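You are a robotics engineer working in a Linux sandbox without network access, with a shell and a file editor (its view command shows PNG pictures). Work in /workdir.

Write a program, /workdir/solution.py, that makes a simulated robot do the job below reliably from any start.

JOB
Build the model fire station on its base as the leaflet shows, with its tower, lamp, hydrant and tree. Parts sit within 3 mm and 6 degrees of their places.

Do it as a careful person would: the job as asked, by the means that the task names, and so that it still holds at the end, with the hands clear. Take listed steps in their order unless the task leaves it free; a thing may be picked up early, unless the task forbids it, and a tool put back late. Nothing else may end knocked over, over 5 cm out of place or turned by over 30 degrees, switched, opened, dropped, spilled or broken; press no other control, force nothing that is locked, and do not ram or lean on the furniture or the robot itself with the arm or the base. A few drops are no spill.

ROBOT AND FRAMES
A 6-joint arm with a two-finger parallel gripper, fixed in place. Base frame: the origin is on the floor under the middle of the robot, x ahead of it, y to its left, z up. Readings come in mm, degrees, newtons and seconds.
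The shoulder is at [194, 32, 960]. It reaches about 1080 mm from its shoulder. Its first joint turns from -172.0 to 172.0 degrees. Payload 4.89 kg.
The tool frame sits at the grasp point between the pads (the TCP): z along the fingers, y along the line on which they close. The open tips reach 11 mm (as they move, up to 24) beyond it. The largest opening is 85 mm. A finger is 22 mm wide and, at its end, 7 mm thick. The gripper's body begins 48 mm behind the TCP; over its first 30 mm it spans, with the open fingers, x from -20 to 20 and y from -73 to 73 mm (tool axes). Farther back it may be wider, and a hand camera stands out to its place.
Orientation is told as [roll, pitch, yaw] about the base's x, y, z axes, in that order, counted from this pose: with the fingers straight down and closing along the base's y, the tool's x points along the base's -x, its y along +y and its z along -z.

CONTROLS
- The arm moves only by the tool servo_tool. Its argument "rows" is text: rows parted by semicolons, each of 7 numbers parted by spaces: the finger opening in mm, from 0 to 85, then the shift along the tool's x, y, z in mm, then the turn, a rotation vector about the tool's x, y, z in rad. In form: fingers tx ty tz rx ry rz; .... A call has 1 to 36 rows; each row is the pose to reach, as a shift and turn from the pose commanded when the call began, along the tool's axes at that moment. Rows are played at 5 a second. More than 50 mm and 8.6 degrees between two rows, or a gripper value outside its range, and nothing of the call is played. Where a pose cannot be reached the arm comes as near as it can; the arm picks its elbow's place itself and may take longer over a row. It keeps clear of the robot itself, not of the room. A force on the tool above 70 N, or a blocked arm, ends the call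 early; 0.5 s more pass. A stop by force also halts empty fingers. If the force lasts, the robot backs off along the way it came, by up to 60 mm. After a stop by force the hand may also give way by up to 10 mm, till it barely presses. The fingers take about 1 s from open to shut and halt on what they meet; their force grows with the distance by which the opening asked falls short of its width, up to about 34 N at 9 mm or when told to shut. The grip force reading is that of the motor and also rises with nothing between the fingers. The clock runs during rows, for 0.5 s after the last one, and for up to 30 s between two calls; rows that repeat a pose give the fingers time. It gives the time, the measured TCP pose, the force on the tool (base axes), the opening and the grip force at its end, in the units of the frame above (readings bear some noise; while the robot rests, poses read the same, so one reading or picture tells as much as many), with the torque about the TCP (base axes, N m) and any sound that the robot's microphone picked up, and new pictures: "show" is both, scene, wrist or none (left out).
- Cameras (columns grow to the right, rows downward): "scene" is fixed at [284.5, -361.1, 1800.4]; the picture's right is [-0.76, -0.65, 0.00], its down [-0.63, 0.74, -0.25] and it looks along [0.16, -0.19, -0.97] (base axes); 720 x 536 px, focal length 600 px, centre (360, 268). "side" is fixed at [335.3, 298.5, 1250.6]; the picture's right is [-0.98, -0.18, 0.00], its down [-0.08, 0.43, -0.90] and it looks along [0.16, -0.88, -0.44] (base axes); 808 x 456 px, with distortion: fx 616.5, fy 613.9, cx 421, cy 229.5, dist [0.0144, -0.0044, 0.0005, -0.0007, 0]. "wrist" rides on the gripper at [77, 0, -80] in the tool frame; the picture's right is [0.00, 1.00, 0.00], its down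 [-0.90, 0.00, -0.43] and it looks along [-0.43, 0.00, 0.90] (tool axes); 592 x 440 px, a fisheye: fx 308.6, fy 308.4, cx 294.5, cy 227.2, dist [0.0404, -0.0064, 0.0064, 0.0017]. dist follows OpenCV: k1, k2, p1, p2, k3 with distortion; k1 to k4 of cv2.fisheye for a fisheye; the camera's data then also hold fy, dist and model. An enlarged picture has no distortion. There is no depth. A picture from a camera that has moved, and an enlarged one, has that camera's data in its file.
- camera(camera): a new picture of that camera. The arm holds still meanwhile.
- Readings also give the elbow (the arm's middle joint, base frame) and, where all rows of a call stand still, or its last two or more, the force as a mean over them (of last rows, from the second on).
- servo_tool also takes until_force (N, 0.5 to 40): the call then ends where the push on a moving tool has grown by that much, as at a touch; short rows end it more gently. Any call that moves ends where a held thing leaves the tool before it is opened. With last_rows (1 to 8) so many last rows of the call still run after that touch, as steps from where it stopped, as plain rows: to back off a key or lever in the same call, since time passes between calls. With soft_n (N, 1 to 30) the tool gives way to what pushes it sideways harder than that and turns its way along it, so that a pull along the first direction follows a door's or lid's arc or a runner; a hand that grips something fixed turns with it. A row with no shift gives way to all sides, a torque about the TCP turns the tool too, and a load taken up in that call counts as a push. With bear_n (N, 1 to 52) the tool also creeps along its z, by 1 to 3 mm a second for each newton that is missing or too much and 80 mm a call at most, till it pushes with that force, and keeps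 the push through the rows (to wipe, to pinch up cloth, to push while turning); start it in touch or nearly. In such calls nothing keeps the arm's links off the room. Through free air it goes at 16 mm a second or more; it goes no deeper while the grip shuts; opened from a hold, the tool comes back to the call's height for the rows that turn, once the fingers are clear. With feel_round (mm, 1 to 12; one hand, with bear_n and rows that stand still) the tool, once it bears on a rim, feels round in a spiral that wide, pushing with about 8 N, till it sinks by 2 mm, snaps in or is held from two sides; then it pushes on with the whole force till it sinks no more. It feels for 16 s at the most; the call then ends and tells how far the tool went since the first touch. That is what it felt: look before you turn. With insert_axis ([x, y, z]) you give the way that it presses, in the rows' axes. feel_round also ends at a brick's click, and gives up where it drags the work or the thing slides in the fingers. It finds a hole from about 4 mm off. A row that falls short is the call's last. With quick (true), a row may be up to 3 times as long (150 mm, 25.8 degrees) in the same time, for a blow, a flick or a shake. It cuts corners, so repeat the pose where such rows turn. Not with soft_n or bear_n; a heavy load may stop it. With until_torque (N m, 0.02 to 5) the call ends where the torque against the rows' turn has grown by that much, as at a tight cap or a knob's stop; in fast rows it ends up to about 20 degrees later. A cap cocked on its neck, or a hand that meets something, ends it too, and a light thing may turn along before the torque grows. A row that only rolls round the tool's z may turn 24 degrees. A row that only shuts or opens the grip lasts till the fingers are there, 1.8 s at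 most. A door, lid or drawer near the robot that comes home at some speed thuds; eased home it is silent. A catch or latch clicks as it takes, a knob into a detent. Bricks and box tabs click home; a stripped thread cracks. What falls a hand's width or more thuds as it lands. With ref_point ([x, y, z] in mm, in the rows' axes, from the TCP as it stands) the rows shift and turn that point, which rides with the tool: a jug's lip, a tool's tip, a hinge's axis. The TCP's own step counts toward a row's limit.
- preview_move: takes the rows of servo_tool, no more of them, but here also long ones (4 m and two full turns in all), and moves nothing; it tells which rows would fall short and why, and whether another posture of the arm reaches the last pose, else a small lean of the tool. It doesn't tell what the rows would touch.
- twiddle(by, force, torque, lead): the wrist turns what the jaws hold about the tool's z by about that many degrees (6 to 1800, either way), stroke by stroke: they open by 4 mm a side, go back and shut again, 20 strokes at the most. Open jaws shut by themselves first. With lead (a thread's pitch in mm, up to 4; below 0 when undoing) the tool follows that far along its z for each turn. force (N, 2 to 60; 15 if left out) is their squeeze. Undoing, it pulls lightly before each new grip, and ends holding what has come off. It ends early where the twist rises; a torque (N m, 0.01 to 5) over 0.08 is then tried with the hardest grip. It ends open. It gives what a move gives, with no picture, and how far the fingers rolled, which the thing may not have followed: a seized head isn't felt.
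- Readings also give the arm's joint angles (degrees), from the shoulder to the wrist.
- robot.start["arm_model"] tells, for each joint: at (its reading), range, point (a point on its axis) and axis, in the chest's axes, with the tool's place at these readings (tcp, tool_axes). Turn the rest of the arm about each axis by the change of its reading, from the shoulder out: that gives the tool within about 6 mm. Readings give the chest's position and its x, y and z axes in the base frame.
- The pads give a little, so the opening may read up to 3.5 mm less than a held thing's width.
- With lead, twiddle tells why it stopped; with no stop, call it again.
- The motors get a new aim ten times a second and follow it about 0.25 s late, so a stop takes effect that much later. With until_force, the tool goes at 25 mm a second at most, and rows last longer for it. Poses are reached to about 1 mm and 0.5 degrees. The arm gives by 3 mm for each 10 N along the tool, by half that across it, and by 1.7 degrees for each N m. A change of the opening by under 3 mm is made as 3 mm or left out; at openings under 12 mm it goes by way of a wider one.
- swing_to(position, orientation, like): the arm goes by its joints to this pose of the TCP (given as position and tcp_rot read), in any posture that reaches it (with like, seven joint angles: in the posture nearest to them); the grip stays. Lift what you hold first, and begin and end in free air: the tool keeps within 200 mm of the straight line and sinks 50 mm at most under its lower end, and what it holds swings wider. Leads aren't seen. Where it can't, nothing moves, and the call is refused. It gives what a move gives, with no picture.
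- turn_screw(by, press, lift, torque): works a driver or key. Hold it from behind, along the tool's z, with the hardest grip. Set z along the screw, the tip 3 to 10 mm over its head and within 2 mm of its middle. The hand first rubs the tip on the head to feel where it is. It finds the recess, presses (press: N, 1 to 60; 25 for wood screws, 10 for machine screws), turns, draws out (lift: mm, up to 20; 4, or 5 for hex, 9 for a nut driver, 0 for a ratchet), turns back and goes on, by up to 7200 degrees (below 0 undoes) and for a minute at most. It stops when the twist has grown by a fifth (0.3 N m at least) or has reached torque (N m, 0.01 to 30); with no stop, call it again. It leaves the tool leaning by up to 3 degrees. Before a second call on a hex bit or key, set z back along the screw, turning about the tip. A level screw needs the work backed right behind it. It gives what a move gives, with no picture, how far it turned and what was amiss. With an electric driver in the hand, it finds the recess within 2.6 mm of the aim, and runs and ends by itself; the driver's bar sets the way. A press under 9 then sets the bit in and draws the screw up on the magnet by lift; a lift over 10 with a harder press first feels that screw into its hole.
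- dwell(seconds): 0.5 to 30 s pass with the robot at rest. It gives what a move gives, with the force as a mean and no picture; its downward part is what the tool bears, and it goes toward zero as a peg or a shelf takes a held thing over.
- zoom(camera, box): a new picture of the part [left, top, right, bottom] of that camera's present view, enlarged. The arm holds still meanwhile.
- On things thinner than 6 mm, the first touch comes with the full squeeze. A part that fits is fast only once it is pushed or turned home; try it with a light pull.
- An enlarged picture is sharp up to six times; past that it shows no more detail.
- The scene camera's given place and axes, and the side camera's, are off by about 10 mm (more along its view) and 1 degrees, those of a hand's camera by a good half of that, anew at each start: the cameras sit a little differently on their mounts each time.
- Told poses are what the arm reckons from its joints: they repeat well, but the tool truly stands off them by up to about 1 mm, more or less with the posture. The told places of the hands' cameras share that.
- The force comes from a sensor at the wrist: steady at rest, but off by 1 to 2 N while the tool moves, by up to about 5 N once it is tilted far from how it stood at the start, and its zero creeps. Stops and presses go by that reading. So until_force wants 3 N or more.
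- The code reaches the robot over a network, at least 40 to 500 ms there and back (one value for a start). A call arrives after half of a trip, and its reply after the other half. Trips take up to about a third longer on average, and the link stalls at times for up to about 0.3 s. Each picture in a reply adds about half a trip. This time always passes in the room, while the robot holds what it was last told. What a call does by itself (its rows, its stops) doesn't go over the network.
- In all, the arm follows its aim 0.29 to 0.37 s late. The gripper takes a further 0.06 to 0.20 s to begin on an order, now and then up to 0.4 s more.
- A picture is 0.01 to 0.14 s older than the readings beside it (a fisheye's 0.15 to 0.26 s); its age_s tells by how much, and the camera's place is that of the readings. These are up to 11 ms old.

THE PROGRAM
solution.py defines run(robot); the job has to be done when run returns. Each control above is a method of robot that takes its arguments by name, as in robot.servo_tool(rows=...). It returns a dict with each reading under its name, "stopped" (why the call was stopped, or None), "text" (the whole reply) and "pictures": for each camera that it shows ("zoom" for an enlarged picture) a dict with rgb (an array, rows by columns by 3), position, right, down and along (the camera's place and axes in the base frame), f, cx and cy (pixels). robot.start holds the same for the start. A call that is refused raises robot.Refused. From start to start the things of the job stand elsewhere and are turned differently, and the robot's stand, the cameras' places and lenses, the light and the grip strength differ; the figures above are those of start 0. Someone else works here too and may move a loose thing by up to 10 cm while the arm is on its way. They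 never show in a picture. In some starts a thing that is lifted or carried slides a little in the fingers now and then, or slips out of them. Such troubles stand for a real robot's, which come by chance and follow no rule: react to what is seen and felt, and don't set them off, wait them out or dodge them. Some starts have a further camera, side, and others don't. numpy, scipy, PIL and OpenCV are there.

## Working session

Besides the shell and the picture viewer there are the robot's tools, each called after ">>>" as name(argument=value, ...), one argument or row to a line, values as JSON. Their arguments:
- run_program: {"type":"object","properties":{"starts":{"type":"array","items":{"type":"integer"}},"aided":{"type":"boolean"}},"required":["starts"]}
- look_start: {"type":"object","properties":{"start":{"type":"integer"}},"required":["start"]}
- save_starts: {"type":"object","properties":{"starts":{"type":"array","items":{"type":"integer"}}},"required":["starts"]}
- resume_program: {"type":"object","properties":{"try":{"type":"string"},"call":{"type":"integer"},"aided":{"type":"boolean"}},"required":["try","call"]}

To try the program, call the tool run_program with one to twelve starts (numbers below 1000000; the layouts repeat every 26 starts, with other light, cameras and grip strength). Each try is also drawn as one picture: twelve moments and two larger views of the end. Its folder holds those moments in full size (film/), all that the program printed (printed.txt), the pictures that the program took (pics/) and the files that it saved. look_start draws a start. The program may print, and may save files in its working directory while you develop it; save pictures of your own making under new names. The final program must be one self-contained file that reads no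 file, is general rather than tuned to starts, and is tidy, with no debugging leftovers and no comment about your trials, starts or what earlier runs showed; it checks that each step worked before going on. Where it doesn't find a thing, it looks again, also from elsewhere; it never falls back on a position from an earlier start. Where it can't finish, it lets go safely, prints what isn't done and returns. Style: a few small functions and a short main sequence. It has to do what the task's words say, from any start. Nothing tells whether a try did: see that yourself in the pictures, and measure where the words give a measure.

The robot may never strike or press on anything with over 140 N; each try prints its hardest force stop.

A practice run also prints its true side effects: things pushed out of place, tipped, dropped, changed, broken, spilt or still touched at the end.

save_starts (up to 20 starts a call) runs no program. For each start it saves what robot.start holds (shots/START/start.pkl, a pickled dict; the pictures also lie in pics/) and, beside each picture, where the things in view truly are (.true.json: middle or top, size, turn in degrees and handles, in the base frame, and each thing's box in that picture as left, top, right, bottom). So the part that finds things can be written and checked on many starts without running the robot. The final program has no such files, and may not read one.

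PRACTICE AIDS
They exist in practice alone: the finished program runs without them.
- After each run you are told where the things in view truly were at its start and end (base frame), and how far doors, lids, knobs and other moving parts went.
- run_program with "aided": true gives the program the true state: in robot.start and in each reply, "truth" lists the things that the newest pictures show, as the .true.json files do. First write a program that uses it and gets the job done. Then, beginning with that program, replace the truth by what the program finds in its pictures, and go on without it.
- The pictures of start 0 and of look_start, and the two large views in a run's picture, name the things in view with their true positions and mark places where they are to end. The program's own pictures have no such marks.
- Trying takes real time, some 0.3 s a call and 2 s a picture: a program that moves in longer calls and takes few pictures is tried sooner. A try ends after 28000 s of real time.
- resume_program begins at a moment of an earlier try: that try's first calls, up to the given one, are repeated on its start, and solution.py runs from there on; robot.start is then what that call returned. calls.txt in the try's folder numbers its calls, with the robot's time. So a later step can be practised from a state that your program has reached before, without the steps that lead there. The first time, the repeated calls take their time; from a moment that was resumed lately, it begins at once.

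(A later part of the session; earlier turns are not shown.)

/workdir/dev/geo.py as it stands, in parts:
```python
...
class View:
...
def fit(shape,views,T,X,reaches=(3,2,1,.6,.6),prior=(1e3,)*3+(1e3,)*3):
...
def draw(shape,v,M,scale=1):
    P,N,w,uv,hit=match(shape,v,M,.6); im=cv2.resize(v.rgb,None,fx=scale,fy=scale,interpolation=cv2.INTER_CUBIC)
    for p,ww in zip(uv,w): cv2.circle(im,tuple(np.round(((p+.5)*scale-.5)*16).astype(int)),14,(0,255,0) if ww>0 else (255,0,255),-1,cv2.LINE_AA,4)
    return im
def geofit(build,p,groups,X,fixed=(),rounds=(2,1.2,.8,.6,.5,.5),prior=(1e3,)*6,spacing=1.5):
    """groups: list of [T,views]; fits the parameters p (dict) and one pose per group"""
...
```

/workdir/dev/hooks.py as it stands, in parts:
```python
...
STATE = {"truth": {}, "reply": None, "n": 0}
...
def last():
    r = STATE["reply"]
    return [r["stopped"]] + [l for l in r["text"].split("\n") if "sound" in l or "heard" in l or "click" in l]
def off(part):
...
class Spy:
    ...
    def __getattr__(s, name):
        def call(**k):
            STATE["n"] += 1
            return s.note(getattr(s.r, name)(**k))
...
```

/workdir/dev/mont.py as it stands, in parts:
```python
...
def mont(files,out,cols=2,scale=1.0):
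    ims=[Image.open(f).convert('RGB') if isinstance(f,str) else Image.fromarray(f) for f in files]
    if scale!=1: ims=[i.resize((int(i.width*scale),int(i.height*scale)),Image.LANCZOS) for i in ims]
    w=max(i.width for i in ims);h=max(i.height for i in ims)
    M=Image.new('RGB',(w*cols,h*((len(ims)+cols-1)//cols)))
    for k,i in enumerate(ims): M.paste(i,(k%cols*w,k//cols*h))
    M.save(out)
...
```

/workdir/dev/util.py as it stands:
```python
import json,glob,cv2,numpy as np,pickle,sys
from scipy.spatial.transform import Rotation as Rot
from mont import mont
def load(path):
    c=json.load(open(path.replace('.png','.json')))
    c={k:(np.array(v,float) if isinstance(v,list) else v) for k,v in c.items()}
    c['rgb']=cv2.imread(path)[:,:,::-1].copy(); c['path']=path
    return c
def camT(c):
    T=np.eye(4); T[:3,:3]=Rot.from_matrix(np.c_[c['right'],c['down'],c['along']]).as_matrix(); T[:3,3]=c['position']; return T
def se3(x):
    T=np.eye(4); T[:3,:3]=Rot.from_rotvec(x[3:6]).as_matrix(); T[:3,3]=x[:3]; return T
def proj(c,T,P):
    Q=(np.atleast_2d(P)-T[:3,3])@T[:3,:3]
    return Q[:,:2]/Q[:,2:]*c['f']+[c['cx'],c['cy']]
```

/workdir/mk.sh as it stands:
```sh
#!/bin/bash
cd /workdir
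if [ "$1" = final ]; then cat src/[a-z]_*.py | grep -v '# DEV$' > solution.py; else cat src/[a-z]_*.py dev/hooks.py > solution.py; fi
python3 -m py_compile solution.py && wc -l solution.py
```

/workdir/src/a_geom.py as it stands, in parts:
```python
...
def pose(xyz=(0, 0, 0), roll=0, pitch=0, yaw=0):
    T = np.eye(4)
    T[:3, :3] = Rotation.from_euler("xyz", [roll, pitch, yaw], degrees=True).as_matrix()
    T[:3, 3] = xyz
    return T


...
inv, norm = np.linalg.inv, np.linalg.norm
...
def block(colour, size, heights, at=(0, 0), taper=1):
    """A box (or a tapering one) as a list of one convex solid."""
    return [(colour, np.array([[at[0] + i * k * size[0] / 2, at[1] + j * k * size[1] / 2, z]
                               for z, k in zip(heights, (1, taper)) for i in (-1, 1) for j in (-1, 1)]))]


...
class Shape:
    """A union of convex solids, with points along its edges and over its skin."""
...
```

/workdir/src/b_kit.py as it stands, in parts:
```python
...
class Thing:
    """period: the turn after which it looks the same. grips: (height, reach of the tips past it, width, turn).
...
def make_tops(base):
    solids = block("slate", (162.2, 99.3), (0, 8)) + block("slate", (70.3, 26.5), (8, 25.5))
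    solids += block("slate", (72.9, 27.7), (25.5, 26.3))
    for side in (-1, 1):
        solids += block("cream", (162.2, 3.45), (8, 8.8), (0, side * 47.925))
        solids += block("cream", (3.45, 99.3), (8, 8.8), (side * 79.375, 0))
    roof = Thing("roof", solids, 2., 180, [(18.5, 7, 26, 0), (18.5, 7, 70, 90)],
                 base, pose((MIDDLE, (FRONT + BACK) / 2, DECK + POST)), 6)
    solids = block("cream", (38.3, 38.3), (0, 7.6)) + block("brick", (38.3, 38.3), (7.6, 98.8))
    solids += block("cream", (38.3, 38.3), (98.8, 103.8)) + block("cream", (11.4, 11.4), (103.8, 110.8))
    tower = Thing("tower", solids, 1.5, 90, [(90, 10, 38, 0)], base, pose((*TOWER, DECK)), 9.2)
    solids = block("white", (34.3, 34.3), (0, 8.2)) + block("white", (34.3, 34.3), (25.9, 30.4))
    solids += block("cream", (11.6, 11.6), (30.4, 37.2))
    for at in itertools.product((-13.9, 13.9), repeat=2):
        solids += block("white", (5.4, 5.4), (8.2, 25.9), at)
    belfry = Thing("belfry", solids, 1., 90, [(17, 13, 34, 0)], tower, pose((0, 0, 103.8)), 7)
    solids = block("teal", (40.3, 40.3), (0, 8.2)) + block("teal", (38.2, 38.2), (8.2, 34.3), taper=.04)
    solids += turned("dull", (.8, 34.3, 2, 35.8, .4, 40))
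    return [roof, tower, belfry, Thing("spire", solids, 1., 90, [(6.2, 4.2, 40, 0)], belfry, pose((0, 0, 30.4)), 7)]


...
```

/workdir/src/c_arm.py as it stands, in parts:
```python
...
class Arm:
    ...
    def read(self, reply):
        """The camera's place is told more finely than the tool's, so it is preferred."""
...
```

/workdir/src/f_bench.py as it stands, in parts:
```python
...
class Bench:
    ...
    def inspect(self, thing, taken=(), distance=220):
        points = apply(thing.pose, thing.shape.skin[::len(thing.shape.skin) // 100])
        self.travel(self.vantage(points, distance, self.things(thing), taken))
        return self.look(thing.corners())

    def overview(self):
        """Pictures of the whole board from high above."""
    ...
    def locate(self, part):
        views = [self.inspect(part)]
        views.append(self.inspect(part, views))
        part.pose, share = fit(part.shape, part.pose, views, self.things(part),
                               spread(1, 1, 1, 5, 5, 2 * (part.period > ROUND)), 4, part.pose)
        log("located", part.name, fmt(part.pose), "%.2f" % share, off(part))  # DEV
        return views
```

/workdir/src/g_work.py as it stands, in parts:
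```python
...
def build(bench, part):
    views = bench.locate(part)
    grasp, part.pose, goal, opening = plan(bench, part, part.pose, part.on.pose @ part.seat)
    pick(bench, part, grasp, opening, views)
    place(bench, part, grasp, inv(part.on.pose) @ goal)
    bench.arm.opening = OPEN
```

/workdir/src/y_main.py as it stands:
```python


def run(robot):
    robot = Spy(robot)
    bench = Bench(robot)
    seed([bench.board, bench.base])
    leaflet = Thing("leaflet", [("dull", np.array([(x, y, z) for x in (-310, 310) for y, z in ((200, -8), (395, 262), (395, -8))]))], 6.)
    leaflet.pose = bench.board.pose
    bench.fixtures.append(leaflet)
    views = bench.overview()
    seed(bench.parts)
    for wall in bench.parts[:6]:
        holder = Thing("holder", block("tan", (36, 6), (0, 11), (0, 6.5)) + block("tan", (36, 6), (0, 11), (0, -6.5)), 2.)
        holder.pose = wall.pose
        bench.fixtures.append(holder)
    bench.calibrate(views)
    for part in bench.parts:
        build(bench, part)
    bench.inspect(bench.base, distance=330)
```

View /workdir/dev/v.png

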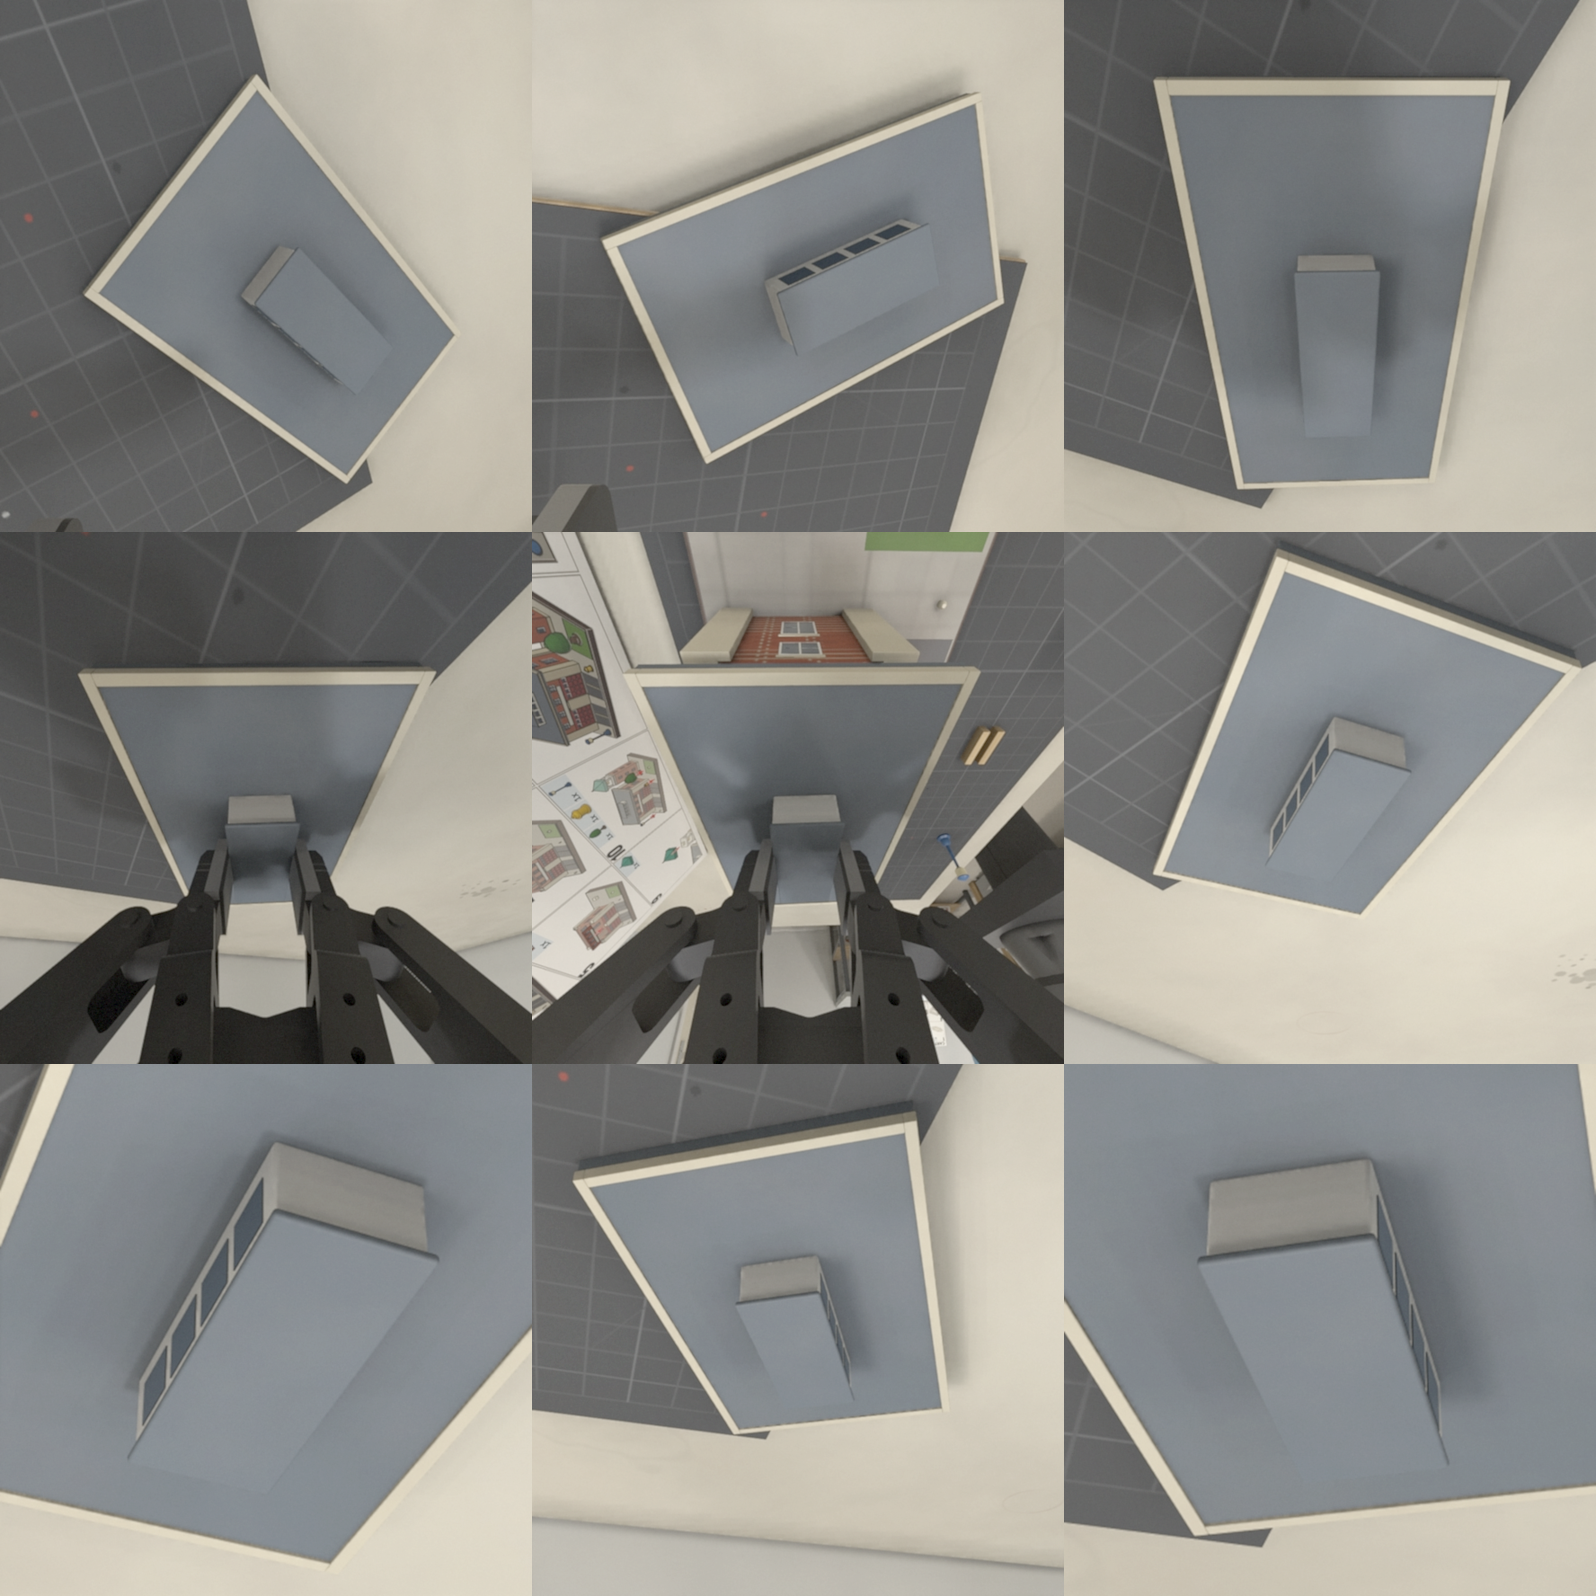

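```bash
cd /workdir/dev; cat > geo_roof.py <<'E'
from geo import *
from types import SimpleNamespace as NS
X=pose((-2.10,3.56,-1.49),.05,.48,-.29)
S3=[View(c) for c in pickle.load(open('../runs/010_start1/s3.pkl','rb'))][5:9]
Z=[View(load(p)) for p in sorted(glob.glob('../runs/006_start1/pics/*zoom.png'))[29:31]]
N=[View(load(p)) for p in sorted(glob.glob('../runs/013_start1/pics/*zoom.png'))[-6:-3]]
def roof(p):
    q=NS(**p); S=block('slate',(q.l0,q.w0),(0,q.a))+block('paving',(q.cl,q.cw),(q.a,q.b))+block('slate',(q.tl,q.tw),(q.b,q.c))
    for k in(-1,1): S+=block('cream',(q.l,q.rw),(q.a,q.rh),(0,k*(q.w-q.rw)/2))+block('cream',(q.rw,q.w),(q.a,q.rh),(k*(q.l-q.rw)/2,0))
    return S
for rh in(10.5,11.5):
    p=dict(l=162.,w=99.,l0=162.1,w0=99.1,a=8.,rw=3.,rh=rh,cl=70.,cw=26.,b=25.8,tl=72.,tw=28.,c=27.)
    V=S3+Z+N
    T,_=fit(Shape(roof(p),1.),V,pose([644,-821.6,747.7],yaw=118.3),X,(1,.8),(1,1,.3,.001,.001,.01))
    G=[[T.copy(),[v]] for v in V]
    sh=geofit(roof,p,G,X,prior=(.3,.3,.05,.0005,.0005,.003),spacing=1.,rounds=(1,.8,.6,.5,.4,.4))
    print([(g[0][:3,3]-[644,-822,748]).round(1) for g in G])
mont([draw(sh,vs[0],inv(vs[0].told@X)@T) for T,vs in G][:4],'v.png',2,1)
E
OMP_NUM_THREADS=1 python3 geo_roof.py
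```

```text
median |r| 0.070 l=163.87 w=100.68 l0=161.14 w0=98.23 a=7.78 rw=3.48 rh=7.78 cl=69.97 cw=26.62 b=24.67 tl=69.91 tw=27.72 c=24.67
[array([ 0.1,  0.2, -0.1]), array([ 0.1,  0.3, -0.1]), array([ 0.1,  0.2, -0.1]), array([ 0. ,  0.5, -0.1]), array([-0. ,  0.4, -0.1]), array([ 0. ,  0.2, -0.1]), array([ 0.2,  0.5, -0.1]), array([ 0. ,  0.7, -0.1]), array([-0.3,  0.3, -0.1])]
median |r| 0.265 l=163.16 w=99.64 l0=163.10 w0=97.75 a=7.36 rw=2.68 rh=11.19 cl=69.64 cw=25.42 b=24.90 tl=70.32 tw=27.39 c=24.91
[array([-0.1,  0.1, -0.1]), array([-0.1,  0.1, -0.1]), array([ 0.1,  0.2, -0.1]), array([ 0. ,  0.4, -0.1]), array([-0.1,  0.4, -0.1]), array([-0.2,  0.3, -0.1]), array([-0.1,  0.4, -0.1]), array([ 0.1,  0.5, -0.1]), array([-0.1,  0.3, -0.1])]
```

View /workdir/dev/v.png

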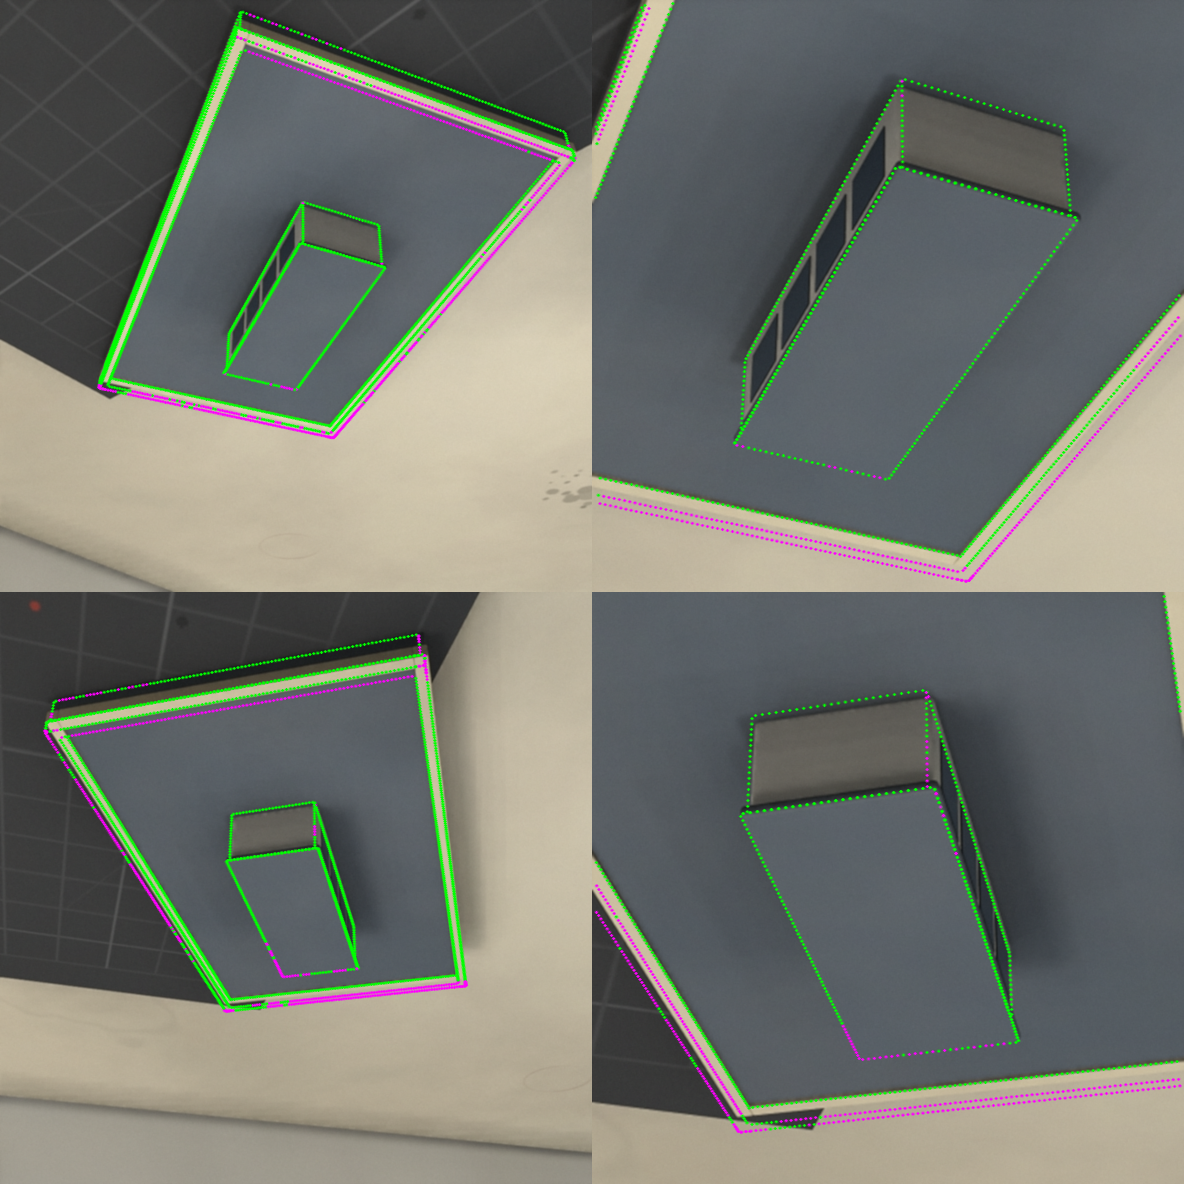

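```bash
cd /workdir/dev; python3 - <<'E'
s=open('geo_roof.py').read()
s=s.replace("(q.a,q.rh)","(q.rh,q.a+.05)").replace("for rh in(10.5,11.5)","for rh in(3.5,4.5)").replace("l=162.,w=99.,l0=162.1,w0=99.1,a=8.,rw=3.","l=163.9,w=100.7,l0=162.,w0=98.7,a=7.8,rw=3.48").replace("cw=26.,b=25.8,tl=72.,tw=28.,c=27.","cw=26.4,b=25.5,tl=71.8,tw=27.8,c=26.6")
open('geo_roof.py','w').write(s)
E
OMP_NUM_THREADS=1 python3 geo_roof.py
```

```text
median |r| 0.067 l=163.99 w=100.66 l0=157.08 w0=98.23? a=7.80 rw=3.46 rh=4.14 cl=70.13 cw=26.59 b=24.67 tl=70.09 tw=27.73 c=24.67
[array([ 0.1,  0.3, -0.1]), array([ 0.1,  0.3, -0.1]), array([ 0.1,  0.3, -0.1]), array([ 0.1,  0.5, -0.1]), array([-0. ,  0.4, -0.1]), array([ 0. ,  0.1, -0.1]), array([ 0.2,  0.4, -0.1]), array([ 0.1,  0.6, -0.1]), array([-0.2,  0.4, -0.1])]
median |r| 0.068 l=163.88 w=100.63 l0=156.97 w0=98.39? a=7.85 rw=3.46 rh=4.19 cl=70.09 cw=26.57 b=24.74 tl=70.05 tw=27.72 c=24.73
[array([ 0.1,  0.3, -0.1]), array([ 0.1,  0.3, -0.1]), array([ 0.1,  0.4, -0.1]), array([ 0.1,  0.5, -0.1]), array([-0. ,  0.5, -0.1]), array([ 0. ,  0.2, -0.1]), array([ 0.2,  0.5, -0.1]), array([ 0.1,  0.7, -0.1]), array([-0.2,  0.5, -0.1])]
```

View /workdir/dev/v.png

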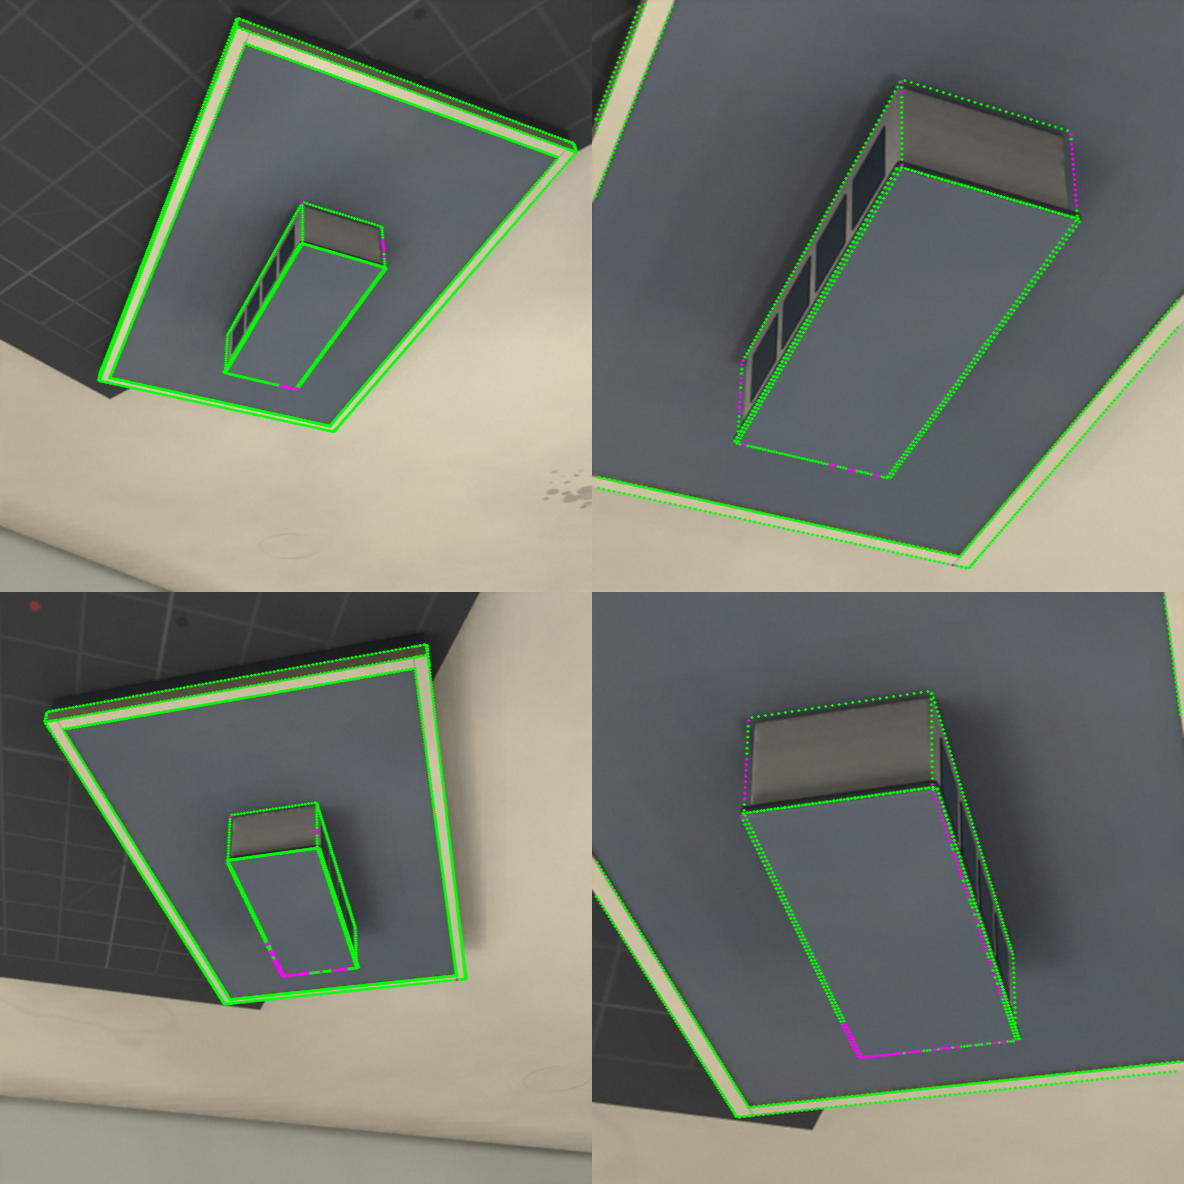

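```bash
cd /workdir; python3 - <<'E'
s=open('src/b_kit.py').read()
a=s.index('    solids = block("slate", (162.2'); b=s.index('    roof = Thing(')
s=s[:a]+'''    solids = block("slate", (162, 98.6), (0, 7.8)) + block("slate", (68, 25.7), (7.8, 23.8))
    solids += block("slate", (70, 27.7), (23.8, 24.7))
    for side in (-1, 1):
        solids += block("cream", (163.9, 3.46), (4.15, 7.85), (0, side * 48.6))
        solids += block("cream", (3.46, 100.66), (4.15, 7.85), (side * 80.22, 0))
'''+s[b:]
s=s.replace("[(18.5, 7, 26, 0), (18.5, 7, 70, 90)]","[(18, 7, 28, 0), (18, 7, 70, 90)]")
open('src/b_kit.py','w').write(s)
s=open('dev/hooks.py').read()
s=s.replace('return [r["stopped"]] +','return [(r["stopped"] or "")[:40]] +')
open('dev/hooks.py','w').write(s)
E
./mk.sh
```

```text
807 solution.py
```

>>> run_program(
  starts=[1],
  aided=true,
)

```text
start 1: the program crashed; ended at 409 s after 209 calls; force stops 0; side effects: station roof is still touched; picture: runs/014_start1/film.png
truly, at the start (base frame, mm): diorama base middle [547.0, -497.0, 803.0], turned -90.0 degrees; long brick wall middle [619.0, -252.0, 790.0], turned -90.0 degrees; short brick wall middle [544.0, -297.0, 790.0], turned -90.0 degrees; short brick wall middle [544.0, -197.0, 790.0], turned -90.0 degrees; red bay door middle [467.0, -297.0, 774.0], turned -90.0 degrees; red bay door middle [467.0, -197.0, 774.0], turned -90.0 degrees; name wall middle [394.0, -432.0, 764.0], turned -90.0 degrees; station roof middle [644.0, -822.0, 761.0], turned 118.0 degrees; hose tower middle [328.0, -530.0, 803.0], turned -176.0 degrees; belfry middle [342.0, -825.0, 767.0], turned -22.0 degrees; green spire middle [454.0, -688.0, 765.0], turned -132.0 degrees; street lamp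 middle [364.0, -277.0, 782.0], turned 146.0 degrees; hydrant middle [306.0, -596.0, 749.0], turned 58.0 degrees; model tree middle [364.0, -643.0, 783.0], turned 55.0 degrees; black work board middle [489.0, -497.0, 749.0], turned -90.0 degrees; leaflet middle [796.0, -455.0, 873.0], turned -92.0 degrees
truly, at the end (base frame, mm): diorama base middle [547.0, -497.0, 803.0], turned -90.0 degrees; long brick wall middle [609.0, -462.0, 810.0], turned -90.0 degrees; short brick wall middle [571.0, -392.0, 810.0], turned 0.0 degrees; short brick wall middle [571.0, -532.0, 810.0], turned 0.0 degrees; red bay door middle [532.0, -427.0, 794.0], turned -90.0 degrees; red bay door middle [532.0, -497.0, 794.0], turned -90.0 degrees; name wall middle [533.0, -462.0, 836.0], turned -90.0 degrees; station roof middle [569.0, -463.0, 870.0], turned -90.0 degrees; hose tower middle [328.0, -530.0, 803.0], turned -176.0 degrees; belfry middle [342.0, -825.0, 767.0], turned -22.0 degrees; green spire middle [454.0, -688.0, 765.0], turned -132.0 degrees; street lamp middle [364.0, -277.0, 782.0], turned 146.0 degrees; hydrant middle [306.0, -596.0, 749.0], turned 58.0 degrees; model tree middle [364.0, -643.0, 783.0], turned 55.0 degrees; black work board middle [489.0, -497.0, 749.0], turned -90.0 degrees; leaflet middle [796.0, -455.0, 873.0], turned -92.0 degrees
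0.6  0.4] ['stopped in row 10: the force on the tool']
[167 326]   lower -5 False (0.27 -0.02 0.11 | -0.07 -0.17 -0.02) [0.3 0.1 0.7] ['stopped in row 7: the force on the tool ']
[168 328]   lower -5 False (0.26 -0.02 0.10 | -0.07 -0.17 -0.02) [ 0.5 -0.3  0.7] ['stopped in row 7: the force on the tool ']
[174 340] located roof (644.18 -821.74 747.59 | -0.01 0.04 118.22) 0.88 TRUE-est [-0.2 -0.3  1.1] tilt 0
[174 340] plan roof cost 5.1 ('(-9.68 0.00 34.77 | 180.00 30.00 180.00)', 52)
[176 346] hover (643.94 -821.58 747.79 | -0.01 -0.01 -61.80) 0.98
[181 353] gripped 28.1 [-0.3  0.5  0.1] (0.88 -1.71 -0.65 | -0.08 0.05 -0.06) 0.64 hold (1.33 -1.88 -0.05 | -0.06 0.10 -0.01)
[184 362] loose 28.1 (-1.25 1.62 2.06 | 0.36 0.04 0.09) 0.86 TRUE-est [-2.3 -0.4  1. ] tilt 0
[184 362] tight (-0.05 0.12 -0.04 | 0.08 0.03 0.05) 0.64
[185 362] support (-0.46 -0.10 0.05 | 0.00 0.00 0.05) 0.89
[191 374]   settled (-0.15 0.03 9.22 | -0.24 -0.07 0.15) [ 1.1 -0.2 -1.9]
[192 376]   lower 2.5 False (0.27 -0.84 3.94 | -0.22 -0.18 0.01) [ 2.2  0.1 -0.4] ['stopped in row 8: the force on the tool ']
[193 378]   settled (-0.29 0.08 9.05 | -0.20 -0.04 0.00) [ 2.  -0.1 -1.8]
[194 380]   lower 2.5 False (0.09 -0.78 4.00 | -0.22 -0.11 -0.02) [2.1 0.5 0.1] ['stopped in row 8: the force on the tool ']
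[197 386]   settled (0.27 -0.28 9.43 | -0.17 -0.18 0.00) [ 1.1  0.  -1.3]
[198 388]   lower 2.5 False (0.25 -0.72 3.71 | -0.23 -0.16 0.02) [ 1.7  0.3 -0.1] ['stopped in row 8: the force on the tool ']
[204 398]   settled (-0.30 -0.00 8.73 | -0.02 -0.03 -0.09) [ 1.4 -0.5 -1.5]
[205 401]   lower 2.5 False (0.21 -0.82 3.85 | -0.09 -0.04 -0.02) [ 1.5  0.  -0.2] ['stopped in row 8: the force on the tool ']
[208 406]   settled (0.02 0.20 8.97 | -0.31 -0.04 -0.07) [ 1.1 -0.9 -1.9]
[209 409]   lower 2.5 False (-0.13 0.14 5.28 | -0.29 -0.10 -0.07) [ 1.3 -0.4 -0.4] ['stopped in row 8: the force on the tool ']
Traceback (most recent call last):
  File "solution.py", line 763, in run
    build(bench, part)
    ~~~~~^^^^^^^^^^^^^
  File "solution.py", line 744, in build
    place(bench, part, grasp, inv(part.on.pose) @ goal)
    ~~~~~^^^^^^^^^^^^^^^^^^^^^^^^^^^^^^^^^^^^^^^^^^^^^^
  File "solution.py", line 730, in place
    raise Trouble("does not go in")
<run_path>.Trouble: does not go in
```

```bash
cd /workdir; cp src/y_main.py dev/main_aided.py; python3 - <<'E'
s=open('src/y_main.py').read()
s=s.replace('''        build(bench, part)
    bench.inspect(bench.base, distance=330)
''','''        if part.name not in ("right wall", "right door"):
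            a = STATE["zooms"]; bench.locate(part); out[part.name] = (a, STATE["zooms"])
    import pickle
    pickle.dump((bench.correction, {t.name: t.pose for t in bench.parts + [bench.base, bench.board]}, out), open("survey.pkl", "wb"))
''').replace("    views = bench.overview()","    out = {}\n    views = bench.overview()")
open('src/y_main.py','w').write(s)
s=open('dev/hooks.py').read()
s=s.replace('STATE["n"] += 1','STATE["n"] += 1; STATE["zooms"] = STATE.get("zooms", 0) + (name == "zoom")')
open('dev/hooks.py','w').write(s)
E
./mk.sh
```

```text
810 solution.py
```

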